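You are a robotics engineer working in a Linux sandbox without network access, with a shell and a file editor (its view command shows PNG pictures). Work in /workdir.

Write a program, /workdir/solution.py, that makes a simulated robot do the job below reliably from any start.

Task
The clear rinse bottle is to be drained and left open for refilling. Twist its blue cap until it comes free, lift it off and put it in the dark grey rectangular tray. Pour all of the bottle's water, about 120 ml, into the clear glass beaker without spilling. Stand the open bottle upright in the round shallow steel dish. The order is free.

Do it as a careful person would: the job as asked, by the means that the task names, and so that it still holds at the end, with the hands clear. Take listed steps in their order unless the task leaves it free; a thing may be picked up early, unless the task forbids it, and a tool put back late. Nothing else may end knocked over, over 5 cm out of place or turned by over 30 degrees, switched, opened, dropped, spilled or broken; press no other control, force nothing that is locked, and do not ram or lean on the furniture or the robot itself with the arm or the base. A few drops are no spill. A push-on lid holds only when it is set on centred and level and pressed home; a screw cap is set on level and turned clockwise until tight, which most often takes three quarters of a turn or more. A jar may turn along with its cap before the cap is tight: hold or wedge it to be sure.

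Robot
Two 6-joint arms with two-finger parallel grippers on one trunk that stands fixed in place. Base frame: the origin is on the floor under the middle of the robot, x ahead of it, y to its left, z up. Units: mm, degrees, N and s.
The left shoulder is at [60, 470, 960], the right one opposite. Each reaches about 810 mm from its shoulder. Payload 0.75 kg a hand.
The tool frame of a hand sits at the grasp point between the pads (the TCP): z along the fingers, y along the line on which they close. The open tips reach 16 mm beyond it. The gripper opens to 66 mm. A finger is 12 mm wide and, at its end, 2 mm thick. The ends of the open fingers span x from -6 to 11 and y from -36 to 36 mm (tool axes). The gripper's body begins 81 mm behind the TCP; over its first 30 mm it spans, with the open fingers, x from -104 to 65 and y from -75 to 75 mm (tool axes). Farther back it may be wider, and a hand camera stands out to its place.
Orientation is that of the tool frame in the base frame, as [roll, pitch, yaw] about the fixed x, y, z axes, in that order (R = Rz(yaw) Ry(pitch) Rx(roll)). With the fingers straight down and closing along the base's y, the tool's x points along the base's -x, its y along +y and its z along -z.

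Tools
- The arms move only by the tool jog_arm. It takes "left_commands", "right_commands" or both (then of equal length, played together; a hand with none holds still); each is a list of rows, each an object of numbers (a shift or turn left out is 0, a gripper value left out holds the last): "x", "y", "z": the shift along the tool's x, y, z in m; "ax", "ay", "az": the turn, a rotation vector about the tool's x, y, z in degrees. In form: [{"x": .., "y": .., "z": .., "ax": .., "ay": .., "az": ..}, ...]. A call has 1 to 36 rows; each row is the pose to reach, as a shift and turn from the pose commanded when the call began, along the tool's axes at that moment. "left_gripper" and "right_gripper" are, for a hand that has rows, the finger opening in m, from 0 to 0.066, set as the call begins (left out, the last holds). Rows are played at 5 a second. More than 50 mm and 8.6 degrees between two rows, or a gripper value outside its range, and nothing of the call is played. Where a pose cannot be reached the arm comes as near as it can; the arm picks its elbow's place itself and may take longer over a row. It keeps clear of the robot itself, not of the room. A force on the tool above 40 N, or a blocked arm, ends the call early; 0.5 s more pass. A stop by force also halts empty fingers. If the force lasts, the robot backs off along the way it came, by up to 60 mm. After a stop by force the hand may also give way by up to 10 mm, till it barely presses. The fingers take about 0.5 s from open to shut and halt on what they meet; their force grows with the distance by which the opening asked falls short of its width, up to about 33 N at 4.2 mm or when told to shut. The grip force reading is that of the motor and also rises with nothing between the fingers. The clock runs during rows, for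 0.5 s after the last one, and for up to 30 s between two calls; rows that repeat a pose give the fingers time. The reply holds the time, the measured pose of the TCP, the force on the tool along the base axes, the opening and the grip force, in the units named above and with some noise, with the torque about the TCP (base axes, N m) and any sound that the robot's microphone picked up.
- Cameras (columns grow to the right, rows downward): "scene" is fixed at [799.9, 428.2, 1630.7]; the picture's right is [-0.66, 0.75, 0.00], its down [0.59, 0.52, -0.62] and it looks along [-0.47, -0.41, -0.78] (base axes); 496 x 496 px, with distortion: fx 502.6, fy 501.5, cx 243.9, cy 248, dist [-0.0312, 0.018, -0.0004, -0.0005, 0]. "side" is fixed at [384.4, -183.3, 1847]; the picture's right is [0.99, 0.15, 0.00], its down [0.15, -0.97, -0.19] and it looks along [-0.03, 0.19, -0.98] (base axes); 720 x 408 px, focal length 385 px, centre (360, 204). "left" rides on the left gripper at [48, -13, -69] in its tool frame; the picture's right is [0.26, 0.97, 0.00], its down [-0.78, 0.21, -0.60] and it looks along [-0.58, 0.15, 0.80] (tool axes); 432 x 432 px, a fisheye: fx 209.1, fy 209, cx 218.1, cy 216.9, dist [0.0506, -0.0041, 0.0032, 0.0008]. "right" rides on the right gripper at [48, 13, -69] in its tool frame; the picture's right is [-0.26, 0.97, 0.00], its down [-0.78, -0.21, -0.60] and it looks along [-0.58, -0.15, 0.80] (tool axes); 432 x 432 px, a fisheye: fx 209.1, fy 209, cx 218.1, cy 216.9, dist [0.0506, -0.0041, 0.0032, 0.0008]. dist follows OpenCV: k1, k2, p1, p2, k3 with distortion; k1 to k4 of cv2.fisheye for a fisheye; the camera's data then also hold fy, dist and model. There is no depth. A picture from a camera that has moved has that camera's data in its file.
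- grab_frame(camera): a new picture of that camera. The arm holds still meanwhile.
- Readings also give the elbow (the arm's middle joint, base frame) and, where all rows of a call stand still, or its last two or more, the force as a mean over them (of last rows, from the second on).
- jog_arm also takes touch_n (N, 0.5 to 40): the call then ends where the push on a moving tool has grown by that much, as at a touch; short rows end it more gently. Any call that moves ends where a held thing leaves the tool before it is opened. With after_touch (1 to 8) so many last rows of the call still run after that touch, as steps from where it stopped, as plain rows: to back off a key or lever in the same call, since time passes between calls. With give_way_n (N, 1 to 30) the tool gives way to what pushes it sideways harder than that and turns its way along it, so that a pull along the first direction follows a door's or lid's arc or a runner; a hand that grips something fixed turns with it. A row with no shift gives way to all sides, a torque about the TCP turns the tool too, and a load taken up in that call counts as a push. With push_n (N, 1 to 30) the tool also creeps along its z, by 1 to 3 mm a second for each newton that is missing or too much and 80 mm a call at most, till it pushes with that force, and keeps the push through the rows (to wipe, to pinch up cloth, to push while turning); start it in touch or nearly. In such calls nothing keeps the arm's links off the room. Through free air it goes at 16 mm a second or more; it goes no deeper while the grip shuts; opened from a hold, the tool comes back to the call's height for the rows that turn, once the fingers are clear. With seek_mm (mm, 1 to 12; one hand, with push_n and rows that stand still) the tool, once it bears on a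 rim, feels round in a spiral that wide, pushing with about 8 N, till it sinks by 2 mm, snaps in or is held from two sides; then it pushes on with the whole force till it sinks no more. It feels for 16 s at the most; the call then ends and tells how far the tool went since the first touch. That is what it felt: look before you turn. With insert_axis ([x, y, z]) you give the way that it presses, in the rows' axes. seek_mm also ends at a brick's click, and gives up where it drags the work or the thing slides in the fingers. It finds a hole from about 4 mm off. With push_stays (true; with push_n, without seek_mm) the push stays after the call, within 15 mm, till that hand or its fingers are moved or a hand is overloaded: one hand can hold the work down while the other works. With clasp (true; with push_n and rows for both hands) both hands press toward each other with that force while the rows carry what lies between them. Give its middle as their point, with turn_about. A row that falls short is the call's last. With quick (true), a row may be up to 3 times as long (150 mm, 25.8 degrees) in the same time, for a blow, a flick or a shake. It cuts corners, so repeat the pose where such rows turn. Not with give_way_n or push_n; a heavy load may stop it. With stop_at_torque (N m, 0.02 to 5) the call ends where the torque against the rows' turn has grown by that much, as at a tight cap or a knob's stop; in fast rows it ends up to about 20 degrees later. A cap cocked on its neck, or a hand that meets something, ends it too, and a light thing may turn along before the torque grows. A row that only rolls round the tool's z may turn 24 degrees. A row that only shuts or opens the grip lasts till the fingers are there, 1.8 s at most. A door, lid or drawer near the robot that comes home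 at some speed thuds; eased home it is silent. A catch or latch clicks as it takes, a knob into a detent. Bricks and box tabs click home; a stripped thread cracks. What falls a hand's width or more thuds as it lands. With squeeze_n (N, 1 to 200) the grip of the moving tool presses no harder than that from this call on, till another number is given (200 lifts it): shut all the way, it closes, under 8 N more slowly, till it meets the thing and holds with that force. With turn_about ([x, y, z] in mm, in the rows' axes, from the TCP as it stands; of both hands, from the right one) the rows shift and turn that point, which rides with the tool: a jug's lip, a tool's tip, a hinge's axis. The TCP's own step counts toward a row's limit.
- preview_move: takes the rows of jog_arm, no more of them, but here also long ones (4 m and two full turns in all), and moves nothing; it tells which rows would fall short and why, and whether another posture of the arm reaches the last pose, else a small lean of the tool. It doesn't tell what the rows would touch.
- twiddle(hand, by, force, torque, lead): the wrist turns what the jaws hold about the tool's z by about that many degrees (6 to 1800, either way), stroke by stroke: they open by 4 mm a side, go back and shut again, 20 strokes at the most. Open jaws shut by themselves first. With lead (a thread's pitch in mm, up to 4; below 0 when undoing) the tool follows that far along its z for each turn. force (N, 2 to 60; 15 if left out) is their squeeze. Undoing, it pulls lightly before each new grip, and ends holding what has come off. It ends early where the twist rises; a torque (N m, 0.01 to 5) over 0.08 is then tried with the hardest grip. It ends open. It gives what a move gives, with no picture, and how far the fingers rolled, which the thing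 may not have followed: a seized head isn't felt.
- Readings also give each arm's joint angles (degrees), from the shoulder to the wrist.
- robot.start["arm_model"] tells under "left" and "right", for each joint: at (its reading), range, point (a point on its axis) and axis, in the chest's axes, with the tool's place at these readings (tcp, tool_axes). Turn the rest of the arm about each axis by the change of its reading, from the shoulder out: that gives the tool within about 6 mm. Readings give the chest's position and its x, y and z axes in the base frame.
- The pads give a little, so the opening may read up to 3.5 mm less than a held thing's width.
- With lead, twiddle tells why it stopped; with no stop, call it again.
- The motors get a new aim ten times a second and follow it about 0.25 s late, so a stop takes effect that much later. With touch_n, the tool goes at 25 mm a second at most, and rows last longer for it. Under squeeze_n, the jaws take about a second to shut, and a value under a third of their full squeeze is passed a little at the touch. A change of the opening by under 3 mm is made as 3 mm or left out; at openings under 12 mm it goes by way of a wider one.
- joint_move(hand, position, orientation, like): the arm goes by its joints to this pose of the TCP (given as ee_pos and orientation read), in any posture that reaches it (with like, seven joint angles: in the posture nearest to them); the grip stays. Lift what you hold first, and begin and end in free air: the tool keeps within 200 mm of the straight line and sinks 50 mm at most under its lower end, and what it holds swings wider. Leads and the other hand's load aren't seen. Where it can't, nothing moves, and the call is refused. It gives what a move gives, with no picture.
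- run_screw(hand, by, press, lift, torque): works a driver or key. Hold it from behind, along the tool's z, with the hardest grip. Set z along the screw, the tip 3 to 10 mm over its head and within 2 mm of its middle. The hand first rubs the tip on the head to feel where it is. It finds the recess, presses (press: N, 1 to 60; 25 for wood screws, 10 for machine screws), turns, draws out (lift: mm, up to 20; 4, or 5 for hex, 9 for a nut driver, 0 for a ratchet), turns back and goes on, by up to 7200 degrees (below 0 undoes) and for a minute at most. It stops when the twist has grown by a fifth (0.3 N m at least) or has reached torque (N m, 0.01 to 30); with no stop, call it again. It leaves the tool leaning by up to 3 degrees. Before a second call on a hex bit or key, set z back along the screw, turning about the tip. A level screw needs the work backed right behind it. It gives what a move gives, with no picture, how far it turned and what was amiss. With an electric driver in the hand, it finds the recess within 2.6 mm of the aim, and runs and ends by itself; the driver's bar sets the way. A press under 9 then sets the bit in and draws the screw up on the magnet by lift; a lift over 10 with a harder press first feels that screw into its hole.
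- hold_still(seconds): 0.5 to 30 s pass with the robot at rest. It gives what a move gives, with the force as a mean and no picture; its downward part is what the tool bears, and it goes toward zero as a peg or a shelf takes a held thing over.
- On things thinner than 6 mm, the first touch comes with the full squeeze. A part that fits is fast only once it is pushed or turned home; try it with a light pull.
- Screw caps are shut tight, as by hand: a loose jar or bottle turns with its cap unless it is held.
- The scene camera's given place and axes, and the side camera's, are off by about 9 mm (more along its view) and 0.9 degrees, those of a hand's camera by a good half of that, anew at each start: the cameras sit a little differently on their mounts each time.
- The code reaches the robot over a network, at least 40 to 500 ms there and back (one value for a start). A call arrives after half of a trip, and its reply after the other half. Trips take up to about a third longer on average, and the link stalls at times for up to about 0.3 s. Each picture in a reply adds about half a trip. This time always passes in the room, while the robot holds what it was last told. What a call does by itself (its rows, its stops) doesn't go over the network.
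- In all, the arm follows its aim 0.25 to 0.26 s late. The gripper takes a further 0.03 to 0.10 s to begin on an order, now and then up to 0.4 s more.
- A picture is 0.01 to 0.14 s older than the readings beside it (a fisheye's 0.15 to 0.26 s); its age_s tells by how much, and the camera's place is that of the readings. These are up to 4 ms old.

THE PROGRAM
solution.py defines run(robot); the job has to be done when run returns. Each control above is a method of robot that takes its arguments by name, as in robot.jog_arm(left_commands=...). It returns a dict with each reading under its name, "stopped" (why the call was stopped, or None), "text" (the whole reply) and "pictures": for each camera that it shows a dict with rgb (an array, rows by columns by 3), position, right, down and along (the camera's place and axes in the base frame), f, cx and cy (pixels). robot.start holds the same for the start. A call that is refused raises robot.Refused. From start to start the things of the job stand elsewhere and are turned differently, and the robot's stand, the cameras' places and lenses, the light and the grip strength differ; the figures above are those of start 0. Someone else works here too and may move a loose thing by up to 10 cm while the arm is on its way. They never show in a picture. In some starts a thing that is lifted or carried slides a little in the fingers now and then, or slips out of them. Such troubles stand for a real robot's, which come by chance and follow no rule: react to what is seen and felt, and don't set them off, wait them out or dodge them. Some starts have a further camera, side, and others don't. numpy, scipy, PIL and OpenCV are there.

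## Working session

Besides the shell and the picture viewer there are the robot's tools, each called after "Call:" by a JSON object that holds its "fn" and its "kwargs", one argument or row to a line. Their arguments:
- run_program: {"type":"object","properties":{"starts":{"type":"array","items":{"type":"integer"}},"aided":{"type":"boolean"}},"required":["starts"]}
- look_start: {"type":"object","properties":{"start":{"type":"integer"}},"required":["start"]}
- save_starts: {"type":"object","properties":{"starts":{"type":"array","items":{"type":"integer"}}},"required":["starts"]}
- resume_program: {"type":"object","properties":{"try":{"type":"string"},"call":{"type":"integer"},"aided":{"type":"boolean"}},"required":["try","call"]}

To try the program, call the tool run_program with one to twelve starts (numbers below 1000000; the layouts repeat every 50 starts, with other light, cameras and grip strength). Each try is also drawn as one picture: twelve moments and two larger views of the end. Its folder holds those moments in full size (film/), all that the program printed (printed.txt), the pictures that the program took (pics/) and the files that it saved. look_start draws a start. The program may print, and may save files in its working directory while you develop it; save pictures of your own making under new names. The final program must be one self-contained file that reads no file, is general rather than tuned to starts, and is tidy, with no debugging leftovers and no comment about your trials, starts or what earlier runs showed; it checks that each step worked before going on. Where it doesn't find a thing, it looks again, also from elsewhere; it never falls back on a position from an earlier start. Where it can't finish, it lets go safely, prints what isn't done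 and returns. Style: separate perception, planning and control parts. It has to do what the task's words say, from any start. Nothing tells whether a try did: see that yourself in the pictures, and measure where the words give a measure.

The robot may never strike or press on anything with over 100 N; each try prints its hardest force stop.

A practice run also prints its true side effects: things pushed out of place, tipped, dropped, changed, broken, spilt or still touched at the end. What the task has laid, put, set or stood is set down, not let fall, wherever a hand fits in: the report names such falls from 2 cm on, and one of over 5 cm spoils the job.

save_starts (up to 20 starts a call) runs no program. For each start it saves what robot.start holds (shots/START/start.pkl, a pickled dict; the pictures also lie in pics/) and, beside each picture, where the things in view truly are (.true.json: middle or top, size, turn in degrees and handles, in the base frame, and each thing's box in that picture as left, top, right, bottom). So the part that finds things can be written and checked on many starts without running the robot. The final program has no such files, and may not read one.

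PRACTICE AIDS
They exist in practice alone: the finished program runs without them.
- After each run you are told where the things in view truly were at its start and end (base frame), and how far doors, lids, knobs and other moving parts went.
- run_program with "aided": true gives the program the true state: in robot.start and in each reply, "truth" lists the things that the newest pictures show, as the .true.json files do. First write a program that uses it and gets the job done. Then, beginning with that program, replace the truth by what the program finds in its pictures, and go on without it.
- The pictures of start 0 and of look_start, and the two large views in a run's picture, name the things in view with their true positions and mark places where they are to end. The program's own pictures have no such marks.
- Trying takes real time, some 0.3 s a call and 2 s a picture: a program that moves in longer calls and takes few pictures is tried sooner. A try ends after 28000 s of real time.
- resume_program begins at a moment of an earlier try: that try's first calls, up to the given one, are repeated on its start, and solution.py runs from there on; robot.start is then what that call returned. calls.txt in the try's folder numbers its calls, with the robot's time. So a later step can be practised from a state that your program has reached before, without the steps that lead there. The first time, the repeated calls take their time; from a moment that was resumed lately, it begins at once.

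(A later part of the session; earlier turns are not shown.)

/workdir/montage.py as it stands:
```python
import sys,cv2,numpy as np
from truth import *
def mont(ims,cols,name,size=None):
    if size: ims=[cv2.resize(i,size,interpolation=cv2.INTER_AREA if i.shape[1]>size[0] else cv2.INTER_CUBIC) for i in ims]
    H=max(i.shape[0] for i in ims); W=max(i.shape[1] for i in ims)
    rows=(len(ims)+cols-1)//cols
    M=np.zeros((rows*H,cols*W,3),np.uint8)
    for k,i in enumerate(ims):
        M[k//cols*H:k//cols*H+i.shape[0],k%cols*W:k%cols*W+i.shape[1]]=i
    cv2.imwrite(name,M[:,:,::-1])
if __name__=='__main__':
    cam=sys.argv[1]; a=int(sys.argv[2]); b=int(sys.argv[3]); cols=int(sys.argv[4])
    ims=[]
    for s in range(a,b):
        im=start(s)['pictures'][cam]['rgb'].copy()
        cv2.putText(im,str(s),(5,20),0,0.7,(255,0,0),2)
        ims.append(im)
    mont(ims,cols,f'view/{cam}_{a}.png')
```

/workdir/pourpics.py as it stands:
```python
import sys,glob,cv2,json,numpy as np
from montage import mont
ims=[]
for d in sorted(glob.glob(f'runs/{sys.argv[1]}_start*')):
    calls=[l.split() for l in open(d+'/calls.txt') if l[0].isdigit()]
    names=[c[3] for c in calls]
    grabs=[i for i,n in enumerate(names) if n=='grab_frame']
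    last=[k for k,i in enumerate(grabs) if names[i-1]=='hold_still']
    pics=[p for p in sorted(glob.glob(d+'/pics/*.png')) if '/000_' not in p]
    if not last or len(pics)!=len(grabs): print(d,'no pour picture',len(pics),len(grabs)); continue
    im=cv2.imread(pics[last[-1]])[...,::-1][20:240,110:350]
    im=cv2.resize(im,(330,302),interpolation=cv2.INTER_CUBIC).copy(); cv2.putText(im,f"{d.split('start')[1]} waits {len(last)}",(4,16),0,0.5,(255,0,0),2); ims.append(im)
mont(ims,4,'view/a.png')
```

View /workdir/view/a.png

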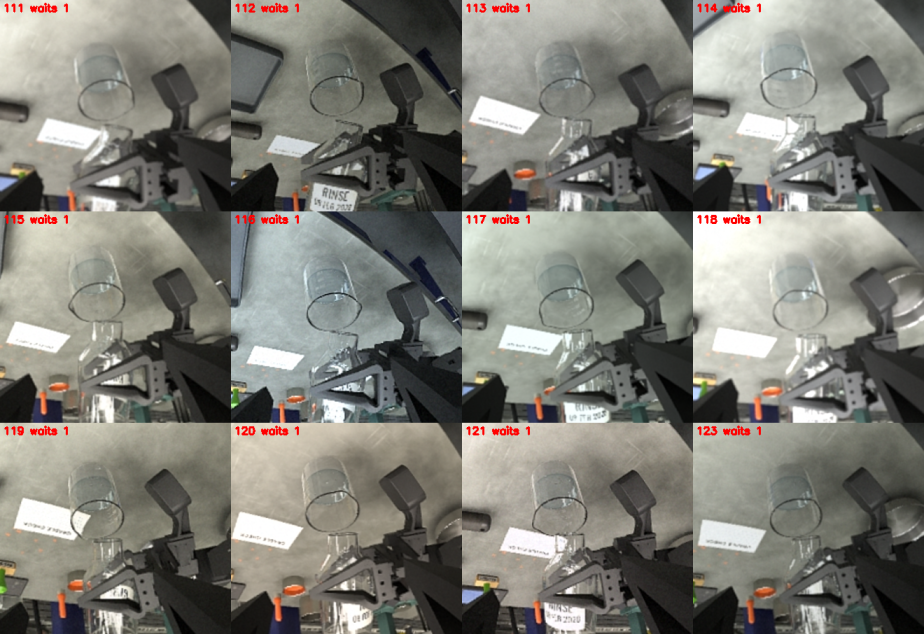

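Call:
{"fn": "run_program", "kwargs": {
  "starts": [122,124,125,126,127,128,129,140,141,142,143,144],
  "aided": false
}}

```text
start 122: the program ran to its end; ended at 330 s after 142 calls; force stops 0; side effects: none; picture: runs/037_start122/film.png
truly, at the start (base frame, mm): lab bottle middle [527.0, 49.0, 848.0], turned 4.0 degrees; cap middle [527.0, 49.0, 909.0], turned 4.0 degrees; cap tray top [431.0, -202.0, 784.0], turned 154.0 degrees; lab beaker middle [515.0, -38.0, 827.0], turned -90.0 degrees; nut dish top [518.0, 458.0, 794.0], turned 79.0 degrees; cap tray middle [431.0, -202.0, 792.0], turned 154.0 degrees
truly, at the end (base frame, mm): lab bottle middle [521.0, 459.0, 862.0], turned 97.0 degrees; cap middle [432.0, -201.0, 797.0], turned 42.0 degrees; cap tray top [431.0, -202.0, 784.0], turned 154.0 degrees; lab beaker middle [514.0, -41.0, 827.0], turned -89.0 degrees; nut dish top [518.0, 458.0, 794.0], turned 79.0 degrees; steel parts dish middle [518.0, 458.0, 801.0], turned 79.0 degrees; suspension bush middle [650.0, 475.0, 800.0], turned -90.0 degrees; suspension bush middle [650.0, 410.0, 800.0], turned -90.0 degrees; suspension bush middle [650.0, 540.0, 800.0], turned -90.0 degrees; cap tray middle [431.0, -202.0, 792.0], turned 154.0 degrees; felt wiping block middle [640.0, 290.0, 789.0], turned -80.0 degrees; left bench drawer middle [479.0, 400.0, 673.0], slid to 0.0 (shut 0.0, open 340.0); press lever middle [822.0, 655.0, 1139.0], turned to -0.0 degrees (shut 0.0, open 110.0); nut driver middle [630.0, -200.0, 795.0], turned -82.0 degrees; parts scale tare button middle [794.0, 405.0, 799.0], slid to -0.0 (shut 0.0, open 2.0); press ram middle [810.0, 700.0, 985.0], slid to -0.0 (shut 0.0, open 58.0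)
truly, parts that move: scan button slides from 0 (shut) to 3 (open) mm: -0 at the start, -0 to -0 on the way, -0 at the end; right bench drawer slides from 0 (shut) to 340 (open) mm: 0 at the start, 0 to 0 on the way, 0 at the end; left bench drawer slides from 0 (shut) to 340 (open) mm: 0 at the start, 0 to 0 on the way, 0 at the end; parts scale tare button slides from 0 (shut) to 2 (open) mm: -0 at the start, -0 to -0 on the way, -0 at the end; press ram slides from 0 (shut) to 58 (open) mm: -0 at the start, -0 to -0 on the way, -0 at the end; press lever turns from 0 (shut) to 110 (open) degrees: -0 at the start, -0 to -0 on the way, -0 at the end
Done: the cap is in the tray, the water in the beaker and the open bottle in the dish.

start 124: the program ran to its end; ended at 292 s after 125 calls; force stops 0; side effects: none; picture: runs/037_start124/film.png
truly, at the start (base frame, mm): lab bottle middle [338.0, 136.0, 848.0], turned -39.0 degrees; cap middle [338.0, 136.0, 909.0], turned -39.0 degrees; cap tray top [434.0, -255.0, 784.0], turned 99.0 degrees; lab beaker middle [410.0, -25.0, 827.0], turned -45.0 degrees; nut dish top [410.0, 357.0, 794.0], turned 14.0 degrees; cap tray middle [434.0, -255.0, 792.0], turned 99.0 degrees; steel parts dish middle [410.0, 357.0, 801.0], turned 14.0 degrees; nut driver middle [580.0, -200.0, 795.0], turned -82.0 degrees
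truly, at the end (base frame, mm): lab bottle middle [414.0, 355.0, 862.0], turned -34.0 degrees; cap middle [435.0, -255.0, 797.0], turned -45.0 degrees; cap tray top [434.0, -255.0, 784.0], turned 99.0 degrees; lab beaker middle [410.0, -25.0, 827.0], turned -45.0 degrees; nut dish top [410.0, 357.0, 794.0], turned 14.0 degrees; steel parts dish middle [410.0, 357.0, 801.0], turned 14.0 degrees; cap tray middle [434.0, -255.0, 792.0], turned 99.0 degrees; suspension bush middle [600.0, 410.0, 800.0], turned -90.0 degrees; felt wiping block middle [590.0, 290.0, 789.0], turned -80.0 degrees; suspension bush middle [600.0, 475.0, 800.0], turned -90.0 degrees; suspension bush middle [600.0, 540.0, 800.0], turned -90.0 degrees; nut driver middle [580.0, -200.0, 795.0], turned -82.0 degrees; scan button middle [610.0, -495.0, 819.0], slid to -0.0 (shut 0.0, open 3.0); left bench drawer middle [429.0, 400.0, 673.0], slid to 0.0 (shut 0.0, open 340.0); barcode scanner middle [610.0, -469.0, 798.0], turned -90.0 degrees; parts scale tare button middle [744.0, 405.0, 799.0], slid to -0.0 (shut 0.0, open 2.0)
truly, parts that move: right bench drawer slides from 0 (shut) to 340 (open) mm: 0 at the start, 0 to 0 on the way, 0 at the end; scan button slides from 0 (shut) to 3 (open) mm: -0 at the start, -0 to -0 on the way, -0 at the end; left bench drawer slides from 0 (shut) to 340 (open) mm: 0 at the start, 0 to 0 on the way, 0 at the end; parts scale tare button slides from 0 (shut) to 2 (open) mm: -0 at the start, -0 to -0 on the way, -0 at the end
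Done: the cap is in the tray, the water in the beaker and the open bottle in the dish.

start 125: the program ran to its end; ended at 299 s after 124 calls; force stops 0; side effects: none; picture: runs/037_start125/film.png
truly, at the start (base frame, mm): lab bottle middle [351.0, -9.0, 848.0], turned -115.0 degrees; cap middle [351.0, -9.0, 909.0], turned -115.0 degrees; cap tray top [406.0, -317.0, 784.0], turned -94.0 degrees; lab beaker middle [510.0, -10.0, 827.0], turned -157.0 degrees; nut dish top [398.0, 392.0, 794.0], turned 61.0 degrees; cap tray middle [406.0, -317.0, 792.0], turned -94.0 degrees; steel parts dish middle [398.0, 392.0, 801.0], turned 61.0 degrees
truly, at the end (base frame, mm): lab bottle middle [401.0, 388.0, 862.0], turned -100.0 degrees; cap middle [409.0, -318.0, 797.0], turned -120.0 degrees; cap tray top [406.0, -317.0, 784.0], turned -94.0 degrees; lab beaker middle [510.0, -10.0, 827.0], turned -157.0 degrees; nut dish top [398.0, 392.0, 794.0], turned 61.0 degrees; steel parts dish middle [398.0, 392.0, 801.0], turned 61.0 degrees; cap tray middle [406.0, -317.0, 792.0], turned -94.0 degrees; suspension bush middle [600.0, 360.0, 800.0], turned -90.0 degrees; suspension bush middle [600.0, 425.0, 800.0], turned -90.0 degrees; suspension bush middle [600.0, 490.0, 800.0], turned -90.0 degrees; nut driver middle [580.0, -250.0, 795.0], turned -82.0 degrees; felt wiping block middle [590.0, 240.0, 789.0], turned -80.0 degrees; left bench drawer middle [429.0, 350.0, 673.0], slid to 0.0 (shut 0.0, open 340.0); barcode scanner middle [610.0, -520.0, 798.0], turned -90.0 degrees; torch middle [710.0, -250.0, 802.0], turned -96.0 degrees; right bench drawer middle [429.0, -250.0, 673.0], slid to 0.0 (shut 0.0, open 340.0)
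truly, parts that move: scan button slides from 0 (shut) to 3 (open) mm: -0 at the start, -0 to -0 on the way, -0 at the end; right bench drawer slides from 0 (shut) to 340 (open) mm: 0 at the start, 0 to 0 on the way, 0 at the end; left bench drawer slides from 0 (shut) to 340 (open) mm: 0 at the start, 0 to 0 on the way, 0 at the end; parts scale tare button slides from 0 (shut) to 2 (open) mm: -0 at the start, -0 to -0 on the way, -0 at the end
Done: the cap is in the tray, the water in the beaker and the open bottle in the dish.

start 126: the program ran to its end; ended at 304 s after 121 calls; force stops 0; side effects: none; picture: runs/037_start126/film.png
truly, at the start (base frame, mm): lab bottle middle [444.0, 13.0, 848.0], turned 69.0 degrees; cap middle [444.0, 13.0, 909.0], turned 69.0 degrees; cap tray top [369.0, -422.0, 784.0], turned -4.0 degrees; lab beaker middle [332.0, -48.0, 827.0], turned 175.0 degrees; nut dish top [354.0, 241.0, 794.0], turned -46.0 degrees; steel parts dish middle [354.0, 241.0, 801.0], turned -46.0 degrees; cap tray middle [369.0, -422.0, 792.0], turned -4.0 degrees; nut driver middle [580.0, -250.0, 795.0], turned -82.0 degrees; right bench drawer middle [429.0, -250.0, 673.0], slid to 0.0 (shut 0.0, open 340.0); index card middle [610.0, -30.0, 781.0], turned -87.0 degrees
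truly, at the end (base frame, mm): lab bottle middle [357.0, 234.0, 862.0], turned 60.0 degrees; cap middle [371.0, -422.0, 797.0], turned 24.0 degrees; cap tray top [369.0, -422.0, 784.0], turned -4.0 degrees; lab beaker middle [332.0, -48.0, 827.0], turned 175.0 degrees; steel parts dish middle [354.0, 241.0, 801.0], turned -46.0 degrees; cap tray middle [369.0, -422.0, 792.0], turned -4.0 degrees; felt wiping block middle [590.0, 240.0, 789.0], turned -80.0 degrees; nut driver middle [580.0, -250.0, 795.0], turned -82.0 degrees; suspension bush middle [600.0, 360.0, 800.0], turned -90.0 degrees; suspension bush middle [600.0, 425.0, 800.0], turned -90.0 degrees; left bench drawer middle [429.0, 350.0, 673.0], slid to 0.0 (shut 0.0, open 340.0); scan button middle [610.0, -545.0, 819.0], slid to -0.0 (shut 0.0, open 3.0); barcode scanner middle [610.0, -519.0, 798.0], turned -90.0 degrees; suspension bush middle [600.0, 490.0, 800.0], turned -90.0 degrees; torch middle [710.0, -250.0, 802.0], turned -96.0 degrees; right bench drawer middle [429.0, -250.0, 673.0], slid to 0.0 (shut 0.0, open 340.0)
truly, parts that move: right bench drawer slides from 0 (shut) to 340 (open) mm: 0 at the start, 0 to 0 on the way, 0 at the end; scan button slides from 0 (shut) to 3 (open) mm: -0 at the start, -0 to -0 on the way, -0 at the end; left bench drawer slides from 0 (shut) to 340 (open) mm: 0 at the start, 0 to 0 on the way, 0 at the end
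Done: the cap is in the tray, the water in the beaker and the open bottle in the dish.

start 127: the program ran to its end; ended at 293 s after 127 calls; force stops 0; side effects: none; picture: runs/037_start127/film.png
truly, at the start (base frame, mm): lab bottle middle [336.0, 153.0, 848.0], turned 123.0 degrees; cap middle [336.0, 153.0, 909.0], turned 123.0 degrees; cap tray top [322.0, -294.0, 784.0], turned 93.0 degrees; lab beaker middle [347.0, 6.0, 827.0], turned -31.0 degrees; nut dish top [399.0, 395.0, 794.0], turned 139.0 degrees; steel parts dish middle [399.0, 395.0, 801.0], turned 139.0 degrees; cap tray middle [322.0, -294.0, 792.0], turned 93.0 degrees; felt wiping block middle [590.0, 290.0, 789.0], turned -80.0 degrees; suspension bush middle [600.0, 410.0, 800.0], turned -90.0 degrees; index card middle [610.0, 20.0, 781.0], turned -87.0 degrees; nut driver middle [580.0, -200.0, 795.0], turned -82.0 degrees; left bench drawer middle [429.0, 400.0, 673.0], slid to 0.0 (shut 0.0, open 340.0); suspension bush middle [600.0, 475.0, 800.0], turned -90.0 degrees
truly, at the end (base frame, mm): lab bottle middle [403.0, 399.0, 862.0], turned 125.0 degrees; cap middle [325.0, -295.0, 797.0], turned 118.0 degrees; cap tray top [322.0, -294.0, 784.0], turned 94.0 degrees; lab beaker middle [347.0, 6.0, 827.0], turned -31.0 degrees; nut dish top [399.0, 395.0, 794.0], turned 139.0 degrees; steel parts dish middle [399.0, 395.0, 801.0], turned 139.0 degrees; suspension bush middle [600.0, 410.0, 800.0], turned -90.0 degrees; cap tray middle [322.0, -294.0, 792.0], turned 94.0 degrees; suspension bush middle [600.0, 475.0, 800.0], turned -90.0 degrees; felt wiping block middle [590.0, 290.0, 789.0], turned -80.0 degrees; suspension bush middle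 [600.0, 540.0, 800.0], turned -90.0 degrees; nut driver middle [580.0, -200.0, 795.0], turned -82.0 degrees; left bench drawer middle [429.0, 400.0, 673.0], slid to 0.0 (shut 0.0, open 340.0); scan button middle [610.0, -495.0, 819.0], slid to -0.0 (shut 0.0, open 3.0); barcode scanner middle [610.0, -469.0, 798.0], turned -90.0 degrees; parts scale tare button middle [744.0, 405.0, 799.0], slid to -0.0 (shut 0.0, open 2.0)
truly, parts that move: left bench drawer slides from 0 (shut) to 340 (open) mm: 0 at the start, 0 to 0 on the way, 0 at the end; scan button slides from 0 (shut) to 3 (open) mm: -0 at the start, -0 to -0 on the way, -0 at the end; right bench drawer slides from 0 (shut) to 340 (open) mm: 0 at the start, 0 to 0 on the way, 0 at the end; parts scale tare button slides from 0 (shut) to 2 (open) mm: -0 at the start, -0 to -0 on the way, -0 at the end
Done: the cap is in the tray, the water in the beaker and the open bottle in the dish.

start 128: the program ran to its end; ended at 276 s after 122 calls; force stops 0; side effects: none; picture: runs/037_start128/film.png
truly, at the start (base frame, mm): lab bottle middle [355.0, 43.0, 848.0], turned -156.0 degrees; cap middle [355.0, 43.0, 909.0], turned -156.0 degrees; cap tray top [324.0, -441.0, 784.0], turned -143.0 degrees; lab beaker middle [312.0, -71.0, 827.0], turned 104.0 degrees; nut dish top [342.0, 274.0, 794.0], turned 137.0 degrees; steel parts dish middle [342.0, 274.0, 801.0], turned 137.0 degrees; felt wiping block middle [540.0, 190.0, 789.0], turned -80.0 degrees; nut driver middle [530.0, -300.0, 795.0], turned -82.0 degrees; cap tray middle [324.0, -441.0, 792.0], turned -143.0 degrees; index card middle [560.0, -80.0, 781.0], turned -87.0 degrees
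truly, at the end (base frame, mm): lab bottle middle [339.0, 281.0, 862.0], turned -163.0 degrees; cap middle [326.0, -442.0, 797.0], turned 178.0 degrees; cap tray top [324.0, -441.0, 784.0], turned -143.0 degrees; lab beaker middle [312.0, -71.0, 827.0], turned 104.0 degrees; nut dish top [342.0, 274.0, 794.0], turned 137.0 degrees; steel parts dish middle [342.0, 274.0, 801.0], turned 137.0 degrees; nut driver middle [530.0, -300.0, 795.0], turned -82.0 degrees; suspension bush middle [550.0, 310.0, 800.0], turned -90.0 degrees; cap tray middle [324.0, -441.0, 792.0], turned -143.0 degrees; felt wiping block middle [540.0, 190.0, 789.0], turned -80.0 degrees; suspension bush middle [550.0, 375.0, 800.0], turned -90.0 degrees; suspension bush middle [550.0, 440.0, 800.0], turned -90.0 degrees; left bench drawer middle [379.0, 300.0, 673.0], slid to 0.0 (shut 0.0, open 340.0); torch middle [660.0, -300.0, 802.0], turned -96.0 degrees; scan button middle [560.0, -595.0, 819.0], slid to -0.0 (shut 0.0, open 3.0); right bench drawer middle [379.0, -300.0, 673.0], slid to 0.0 (shut 0.0, open 340.0)
truly, parts that move: scan button slides from 0 (shut) to 3 (open) mm: -0 at the start, -0 to -0 on the way, -0 at the end; right bench drawer slides from 0 (shut) to 340 (open) mm: 0 at the start, 0 to 0 on the way, 0 at the end; parts scale tare button slides from 0 (shut) to 2 (open) mm: -0 at the start, -0 to -0 on the way, -0 at the end; left bench drawer slides from 0 (shut) to 340 (open) mm: 0 at the start, 0 to 0 on the way, 0 at the end; press lever turns from 0 (shut) to 110 (open) degrees: -0 at the start, -0 to -0 on the way, -0 at the end
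Done: the cap is in the tray, the water in the beaker and the open bottle in the dish.

start 129: the program ran to its end; ended at 486 s after 201 calls; force stops 0; side effects: none; picture: runs/037_start129/film.png
truly, at the start (base frame, mm): lab bottle middle [538.0, 90.0, 848.0], turned 115.0 degrees; cap middle [538.0, 90.0, 909.0], turned 115.0 degrees; cap tray top [447.0, -365.0, 784.0], turned -179.0 degrees; lab beaker middle [513.0, -67.0, 827.0], turned 152.0 degrees; nut dish top [463.0, 277.0, 794.0], turned -55.0 degrees; steel parts dish middle [463.0, 277.0, 801.0], turned -55.0 degrees; cap tray middle [447.0, -365.0, 792.0], turned -179.0 degrees
truly, at the end (base frame, mm): lab bottle middle [468.0, 273.0, 862.0], turned 134.0 degrees; cap middle [452.0, -365.0, 797.0], turned 90.0 degrees; cap tray top [447.0, -365.0, 784.0], turned -179.0 degrees; lab beaker middle [502.0, -46.0, 827.0], turned 158.0 degrees; nut dish top [463.0, 277.0, 794.0], turned -55.0 degrees; steel parts dish middle [463.0, 277.0, 801.0], turned -55.0 degrees; cap tray middle [447.0, -365.0, 792.0], turned -179.0 degrees; felt wiping block middle [640.0, 290.0, 789.0], turned -80.0 degrees; suspension bush middle [650.0, 410.0, 800.0], turned -90.0 degrees; suspension bush middle [650.0, 475.0, 800.0], turned -90.0 degrees; nut driver middle [630.0, -200.0, 795.0], turned -82.0 degrees; left bench drawer middle [479.0, 400.0, 673.0], slid to 0.0 (shut 0.0, open 340.0); scan button middle [660.0, -495.0, 819.0], slid to -0.0 (shut 0.0, open 3.0); suspension bush middle [650.0, 540.0, 800.0], turned -90.0 degrees; barcode scanner middle [660.0, -469.0, 798.0], turned -90.0 degrees; index card middle [660.0, 20.0, 781.0], turned -87.0 degrees
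truly, parts that move: scan button slides from 0 (shut) to 3 (open) mm: -0 at the start, -0 to -0 on the way, -0 at the end; right bench drawer slides from 0 (shut) to 340 (open) mm: 0 at the start, 0 to 0 on the way, 0 at the end; left bench drawer slides from 0 (shut) to 340 (open) mm: 0 at the start, 0 to 0 on the way, 0 at the end; parts scale tare button slides from 0 (shut) to 2 (open) mm: -0 at the start, -0 to -0 on the way, -0 at the end
unscrew: the bottle has slid too deep into the hand
Done: the cap is in the tray, the water in the beaker and the open bottle in the dish.

start 140: the program ran to its end; ended at 293 s after 127 calls; force stops 0; side effects: none; picture: runs/037_start140/film.png
truly, at the start (base frame, mm): lab bottle middle [386.0, 160.0, 848.0], turned 37.0 degrees; cap middle [386.0, 160.0, 909.0], turned 37.0 degrees; cap tray top [366.0, -339.0, 784.0], turned -85.0 degrees; lab beaker middle [343.0, -27.0, 827.0], turned -178.0 degrees; nut dish top [389.0, 388.0, 794.0], turned -120.0 degrees; steel parts dish middle [389.0, 388.0, 801.0], turned -120.0 degrees; nut driver middle [530.0, -200.0, 795.0], turned -82.0 degrees; felt wiping block middle [540.0, 290.0, 789.0], turned -80.0 degrees; cap tray middle [366.0, -339.0, 792.0], turned -85.0 degrees; index card middle [560.0, 20.0, 781.0], turned -87.0 degrees; right bench drawer middle [379.0, -200.0, 673.0], slid to 0.0 (shut 0.0, open 340.0)
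truly, at the end (base frame, mm): lab bottle middle [389.0, 388.0, 862.0], turned 32.0 degrees; cap middle [368.0, -341.0, 797.0], turned 11.0 degrees; cap tray top [366.0, -339.0, 784.0], turned -85.0 degrees; lab beaker middle [343.0, -27.0, 827.0], turned -178.0 degrees; nut dish top [389.0, 388.0, 794.0], turned -120.0 degrees; steel parts dish middle [389.0, 388.0, 801.0], turned -120.0 degrees; suspension bush middle [550.0, 410.0, 800.0], turned -90.0 degrees; suspension bush middle [550.0, 475.0, 800.0], turned -90.0 degrees; cap tray middle [366.0, -339.0, 792.0], turned -85.0 degrees; felt wiping block middle [540.0, 290.0, 789.0], turned -80.0 degrees; suspension bush middle [550.0, 540.0, 800.0], turned -90.0 degrees; nut driver middle [530.0, -200.0, 795.0], turned -82.0 degrees; scan button middle [560.0, -495.0, 819.0], slid to -0.0 (shut 0.0, open 3.0); barcode scanner middle [560.0, -469.0, 798.0], turned -90.0 degrees; parts scale tare button middle [694.0, 405.0, 799.0], slid to -0.0 (shut 0.0, open 2.0); torch middle [660.0, -200.0, 802.0], turned -96.0 degrees
truly, parts that move: right bench drawer slides from 0 (shut) to 340 (open) mm: 0 at the start, 0 to 0 on the way, 0 at the end; scan button slides from 0 (shut) to 3 (open) mm: -0 at the start, -0 to -0 on the way, -0 at the end; parts scale tare button slides from 0 (shut) to 2 (open) mm: -0 at the start, -0 to -0 on the way, -0 at the end; left bench drawer slides from 0 (shut) to 340 (open) mm: 0 at the start, 0 to 0 on the way, 0 at the end
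Done: the cap is in the tray, the water in the beaker and the open bottle in the dish.

start 141: the program ran to its end; ended at 388 s after 176 calls; force stops 0; side effects: water jug/cap was dropped, not set down; water jug was dropped, not set down; picture: runs/037_start141/film.png
truly, at the start (base frame, mm): lab bottle middle [434.0, 116.0, 848.0], turned 16.0 degrees; cap middle [434.0, 116.0, 909.0], turned 16.0 degrees; cap tray top [379.0, -328.0, 784.0], turned 61.0 degrees; lab beaker middle [493.0, -51.0, 827.0], turned -130.0 degrees; nut dish top [380.0, 399.0, 794.0], turned -170.0 degrees; steel parts dish middle [380.0, 399.0, 801.0], turned -170.0 degrees; felt wiping block middle [590.0, 240.0, 789.0], turned -80.0 degrees; cap tray middle [379.0, -328.0, 792.0], turned 61.0 degrees; suspension bush middle [600.0, 360.0, 800.0], turned -90.0 degrees; suspension bush middle [600.0, 425.0, 800.0], turned -90.0 degrees; left bench drawer middle [429.0, 350.0, 673.0], slid to 0.0 (shut 0.0, open 340.0); index card middle [610.0, -30.0, 781.0], turned -87.0 degrees
truly, at the end (base frame, mm): lab bottle middle [378.0, 393.0, 862.0], turned -44.0 degrees; cap middle [378.0, -329.0, 797.0], turned -58.0 degrees; cap tray top [379.0, -328.0, 784.0], turned 61.0 degrees; lab beaker middle [493.0, -51.0, 827.0], turned -130.0 degrees; nut dish top [380.0, 399.0, 794.0], turned -170.0 degrees; steel parts dish middle [380.0, 399.0, 801.0], turned -170.0 degrees; cap tray middle [379.0, -328.0, 792.0], turned 61.0 degrees; suspension bush middle [600.0, 425.0, 800.0], turned -90.0 degrees; suspension bush middle [600.0, 360.0, 800.0], turned -90.0 degrees; suspension bush middle [600.0, 490.0, 800.0], turned -90.0 degrees; nut driver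 middle [580.0, -250.0, 795.0], turned -82.0 degrees; felt wiping block middle [590.0, 240.0, 789.0], turned -80.0 degrees; left bench drawer middle [429.0, 350.0, 673.0], slid to 0.0 (shut 0.0, open 340.0); scan button middle [610.0, -545.0, 819.0], slid to -0.0 (shut 0.0, open 3.0); barcode scanner middle [610.0, -520.0, 798.0], turned -90.0 degrees; torch middle [710.0, -250.0, 802.0], turned -96.0 degrees
truly, parts that move: left bench drawer slides from 0 (shut) to 340 (open) mm: 0 at the start, 0 to 0 on the way, 0 at the end; scan button slides from 0 (shut) to 3 (open) mm: -0 at the start, -0 to -0 on the way, -0 at the end; right bench drawer slides from 0 (shut) to 340 (open) mm: 0 at the start, 0 to 0 on the way, 0 at the end; parts scale tare button slides from 0 (shut) to 2 (open) mm: -0 at the start, -0 to -0 on the way, -0 at the end
take_bottle: the left arm was stopped in row 18 (left hand): the held thing left the tool
Done: the cap is in the tray, the water in the beaker and the open bottle in the dish.

start 142: the program ran to its end; ended at 294 s after 126 calls; force stops 0; side effects: none; picture: runs/037_start142/film.png
truly, at the start (base frame, mm): lab bottle middle [482.0, 81.0, 848.0], turned 34.0 degrees; cap middle [482.0, 81.0, 909.0], turned 34.0 degrees; cap tray top [428.0, -234.0, 784.0], turned 167.0 degrees; lab beaker middle [516.0, -28.0, 827.0], turned 16.0 degrees; nut dish top [401.0, 282.0, 794.0], turned 157.0 degrees; steel parts dish middle [401.0, 282.0, 801.0], turned 157.0 degrees; cap tray middle [428.0, -234.0, 792.0], turned 167.0 degrees; felt wiping block middle [640.0, 240.0, 789.0], turned -80.0 degrees
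truly, at the end (base frame, mm): lab bottle middle [394.0, 279.0, 862.0], turned 27.0 degrees; cap middle [428.0, -235.0, 797.0], turned 25.0 degrees; cap tray top [428.0, -234.0, 784.0], turned 167.0 degrees; lab beaker middle [516.0, -28.0, 827.0], turned 16.0 degrees; nut dish top [401.0, 282.0, 794.0], turned 157.0 degrees; steel parts dish middle [401.0, 282.0, 801.0], turned 157.0 degrees; cap tray middle [428.0, -234.0, 792.0], turned 167.0 degrees; felt wiping block middle [640.0, 240.0, 789.0], turned -80.0 degrees; suspension bush middle [650.0, 360.0, 800.0], turned -90.0 degrees; nut driver middle [630.0, -250.0, 795.0], turned -82.0 degrees; suspension bush middle [650.0, 425.0, 800.0], turned -90.0 degrees; left bench drawer middle [479.0, 350.0, 673.0], slid to 0.0 (shut 0.0, open 340.0); suspension bush middle [650.0, 490.0, 800.0], turned -90.0 degrees; scan button middle [660.0, -545.0, 819.0], slid to -0.0 (shut 0.0, open 3.0); right bench drawer middle [479.0, -250.0, 673.0], slid to 0.0 (shut 0.0, open 340.0); barcode scanner middle [660.0, -520.0, 798.0], turned -90.0 degrees
truly, parts that move: scan button slides from 0 (shut) to 3 (open) mm: -0 at the start, -0 to -0 on the way, -0 at the end; right bench drawer slides from 0 (shut) to 340 (open) mm: 0 at the start, 0 to 0 on the way, 0 at the end; left bench drawer slides from 0 (shut) to 340 (open) mm: 0 at the start, 0 to 0 on the way, 0 at the end
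Done: the cap is in the tray, the water in the beaker and the open bottle in the dish.

start 143: the program ran to its end; ended at 274 s after 123 calls; force stops 0; side effects: none; picture: runs/037_start143/film.png
truly, at the start (base frame, mm): lab bottle middle [466.0, 173.0, 848.0], turned 143.0 degrees; cap middle [466.0, 173.0, 909.0], turned 143.0 degrees; cap tray top [474.0, -356.0, 784.0], turned 94.0 degrees; lab beaker middle [481.0, -34.0, 827.0], turned 22.0 degrees; nut dish top [422.0, 382.0, 794.0], turned 80.0 degrees; steel parts dish middle [422.0, 382.0, 801.0], turned 80.0 degrees
truly, at the end (base frame, mm): lab bottle middle [422.0, 402.0, 862.0], turned 175.0 degrees; cap middle [470.0, -356.0, 797.0], turned 88.0 degrees; cap tray top [474.0, -356.0, 784.0], turned 94.0 degrees; lab beaker middle [481.0, -34.0, 827.0], turned 22.0 degrees; nut dish top [422.0, 382.0, 794.0], turned 80.0 degrees; steel parts dish middle [422.0, 382.0, 801.0], turned 80.0 degrees; cap tray middle [474.0, -356.0, 792.0], turned 94.0 degrees; suspension bush middle [650.0, 410.0, 800.0], turned -90.0 degrees; suspension bush middle [650.0, 475.0, 800.0], turned -90.0 degrees; felt wiping block middle [640.0, 290.0, 789.0], turned -80.0 degrees; suspension bush middle [650.0, 540.0, 800.0], turned -90.0 degrees; left bench drawer middle [479.0, 400.0, 673.0], slid to 0.0 (shut 0.0, open 340.0); nut driver middle [630.0, -200.0, 795.0], turned -82.0 degrees; scan button middle [660.0, -495.0, 819.0], slid to -0.0 (shut 0.0, open 3.0); barcode scanner middle [660.0, -470.0, 798.0], turned -90.0 degrees; right bench drawer middle [479.0, -200.0, 673.0], slid to 0.0 (shut 0.0, open 340.0)
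truly, parts that move: scan button slides from 0 (shut) to 3 (open) mm: -0 at the start, -0 to -0 on the way, -0 at the end; right bench drawer slides from 0 (shut) to 340 (open) mm: 0 at the start, 0 to 0 on the way, 0 at the end; left bench drawer slides from 0 (shut) to 340 (open) mm: 0 at the start, 0 to 0 on the way, 0 at the end; parts scale tare button slides from 0 (shut) to 2 (open) mm: -0 at the start, -0 to -0 on the way, -0 at the end
Done: the cap is in the tray, the water in the beaker and the open bottle in the dish.

start 144: the program ran to its end; ended at 281 s after 123 calls; force stops 0; side effects: none; picture: runs/037_start144/film.png
truly, at the start (base frame, mm): lab bottle middle [543.0, 140.0, 848.0], turned 99.0 degrees; cap middle [543.0, 140.0, 909.0], turned 99.0 degrees; cap tray top [379.0, -348.0, 784.0], turned 92.0 degrees; lab beaker middle [453.0, 27.0, 827.0], turned -122.0 degrees; nut dish top [402.0, 359.0, 794.0], turned -49.0 degrees; steel parts dish middle [402.0, 359.0, 801.0], turned -49.0 degrees; cap tray middle [379.0, -348.0, 792.0], turned 92.0 degrees
truly, at the end (base frame, mm): lab bottle middle [416.0, 349.0, 862.0], turned 85.0 degrees; cap middle [379.0, -348.0, 797.0], turned 61.0 degrees; cap tray top [379.0, -348.0, 784.0], turned 92.0 degrees; lab beaker middle [453.0, 27.0, 827.0], turned -122.0 degrees; nut dish top [402.0, 359.0, 794.0], turned -49.0 degrees; steel parts dish middle [402.0, 359.0, 801.0], turned -49.0 degrees; cap tray middle [379.0, -348.0, 792.0], turned 92.0 degrees; suspension bush middle [650.0, 410.0, 800.0], turned -90.0 degrees; felt wiping block middle [640.0, 290.0, 789.0], turned -80.0 degrees; suspension bush middle [650.0, 475.0, 800.0], turned -90.0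 degrees; left bench drawer middle [479.0, 400.0, 673.0], slid to 0.0 (shut 0.0, open 340.0); nut driver middle [630.0, -200.0, 795.0], turned -82.0 degrees; suspension bush middle [650.0, 540.0, 800.0], turned -90.0 degrees; scan button middle [660.0, -495.0, 819.0], slid to -0.0 (shut 0.0, open 3.0); barcode scanner middle [660.0, -470.0, 798.0], turned -90.0 degrees; right bench drawer middle [479.0, -200.0, 673.0], slid to 0.0 (shut 0.0, open 340.0)
truly, parts that move: scan button slides from 0 (shut) to 3 (open) mm: -0 at the start, -0 to -0 on the way, -0 at the end; right bench drawer slides from 0 (shut) to 340 (open) mm: 0 at the start, 0 to 0 on the way, 0 at the end; left bench drawer slides from 0 (shut) to 340 (open) mm: 0 at the start, 0 to 0 on the way, 0 at the end; parts scale tare button slides from 0 (shut) to 2 (open) mm: -0 at the start, -0 to -0 on the way, -0 at the end
Done: the cap is in the tray, the water in the beaker and the open bottle in the dish.
```

```bash
cd /workdir; md5sum solution.py; wc solution.py; ls runs | tail -15; ls runs/037_start141; cat runs/037_start141/printed.txt; cat runs/037_start141/calls.txt | head -80
```

```text
28c60799ab1278fc04f269ba206baa14  solution.py
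 1734  9866 80769 solution.py
036_start120
036_start121
036_start123
037_start122
037_start124
037_start125
037_start126
037_start127
037_start128
037_start129
037_start140
037_start141
037_start142
037_start143
037_start144
calls.txt
film
film.png
pics
printed.txt
solution.py
take_bottle: the left arm was stopped in row 18 (left hand): the held thing left the tool
Done: the cap is in the tray, the water in the beaker and the open bottle in the dish.
1 2.5 s jog_arm
2 4.9 s jog_arm
3 6.4 s joint_move
4 7.4 s joint_move
5 7.5 s grab_frame
6 10.1 s joint_move
7 10.2 s grab_frame
8 10.8 s grab_frame
9 14.7 s joint_move
10 14.7 s grab_frame
11 16.4 s joint_move
12 17.9 s joint_move
13 17.9 s grab_frame
14 20.3 s joint_move
15 20.4 s grab_frame
16 22.7 s joint_move
17 22.7 s grab_frame
18 24.5 s joint_move
19 25.8 s joint_move
20 25.9 s grab_frame
21 29.0 s joint_move
22 31.4 s jog_arm
23 33.2 s jog_arm
24 34.8 s jog_arm
25 34.9 s grab_frame
26 37.7 s jog_arm
27 39.3 s jog_arm
28 39.3 s grab_frame
29 42.2 s jog_arm
30 43.8 s jog_arm
31 43.9 s grab_frame
32 46.6 s jog_arm
33 46.7 s grab_frame
34 50.8 s jog_arm
35 52.2 s jog_arm
36 56.6 s jog_arm
37 57.4 s joint_move
38 59.0 s hold_still
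39 60.1 s jog_arm
40 60.9 s joint_move
41 62.1 s jog_arm
42 63.7 s jog_arm
43 66.3 s jog_arm
44 69.5 s joint_move
45 70.9 s joint_move
46 71.0 s grab_frame
47 74.9 s joint_move
48 75.0 s grab_frame
49 76.6 s joint_move
50 76.7 s grab_frame
51 79.6 s joint_move
52 79.7 s grab_frame
53 84.1 s joint_move
54 85.7 s joint_move
55 85.8 s grab_frame
56 88.3 s jog_arm
57 88.4 s grab_frame
58 90.5 s jog_arm
59 90.6 s grab_frame
60 92.2 s jog_arm
61 96.2 s jog_arm
62 99.0 s jog_arm
63 104.4 s jog_arm
64 108.9 s jog_arm
65 113.0 s jog_arm
66 114.8 s jog_arm
67 116.4 s jog_arm
68 118.0 s jog_arm
69 119.4 s jog_arm
70 122.8 s jog_arm
71 124.7 s joint_move
72 126.0 s joint_move
73 126.1 s grab_frame
74 129.4 s joint_move
75 131.6 s jog_arm
76 131.7 s grab_frame
77 134.5 s jog_arm
78 134.6 s grab_frame
79 137.2 s jog_arm
80 138.8 s jog_arm
```

```bash
cd /workdir; python3 pourpics.py 037; wc -l src/*.py
```

```text
   24 src/00_head.py
  122 src/10_geom.py
  136 src/20_view.py
  274 src/30_shapes.py
  181 src/35_map.py
  201 src/40_plan.py
  268 src/50_arm.py
   58 src/55_scout.py
  470 src/60_job.py
 1734 total
```

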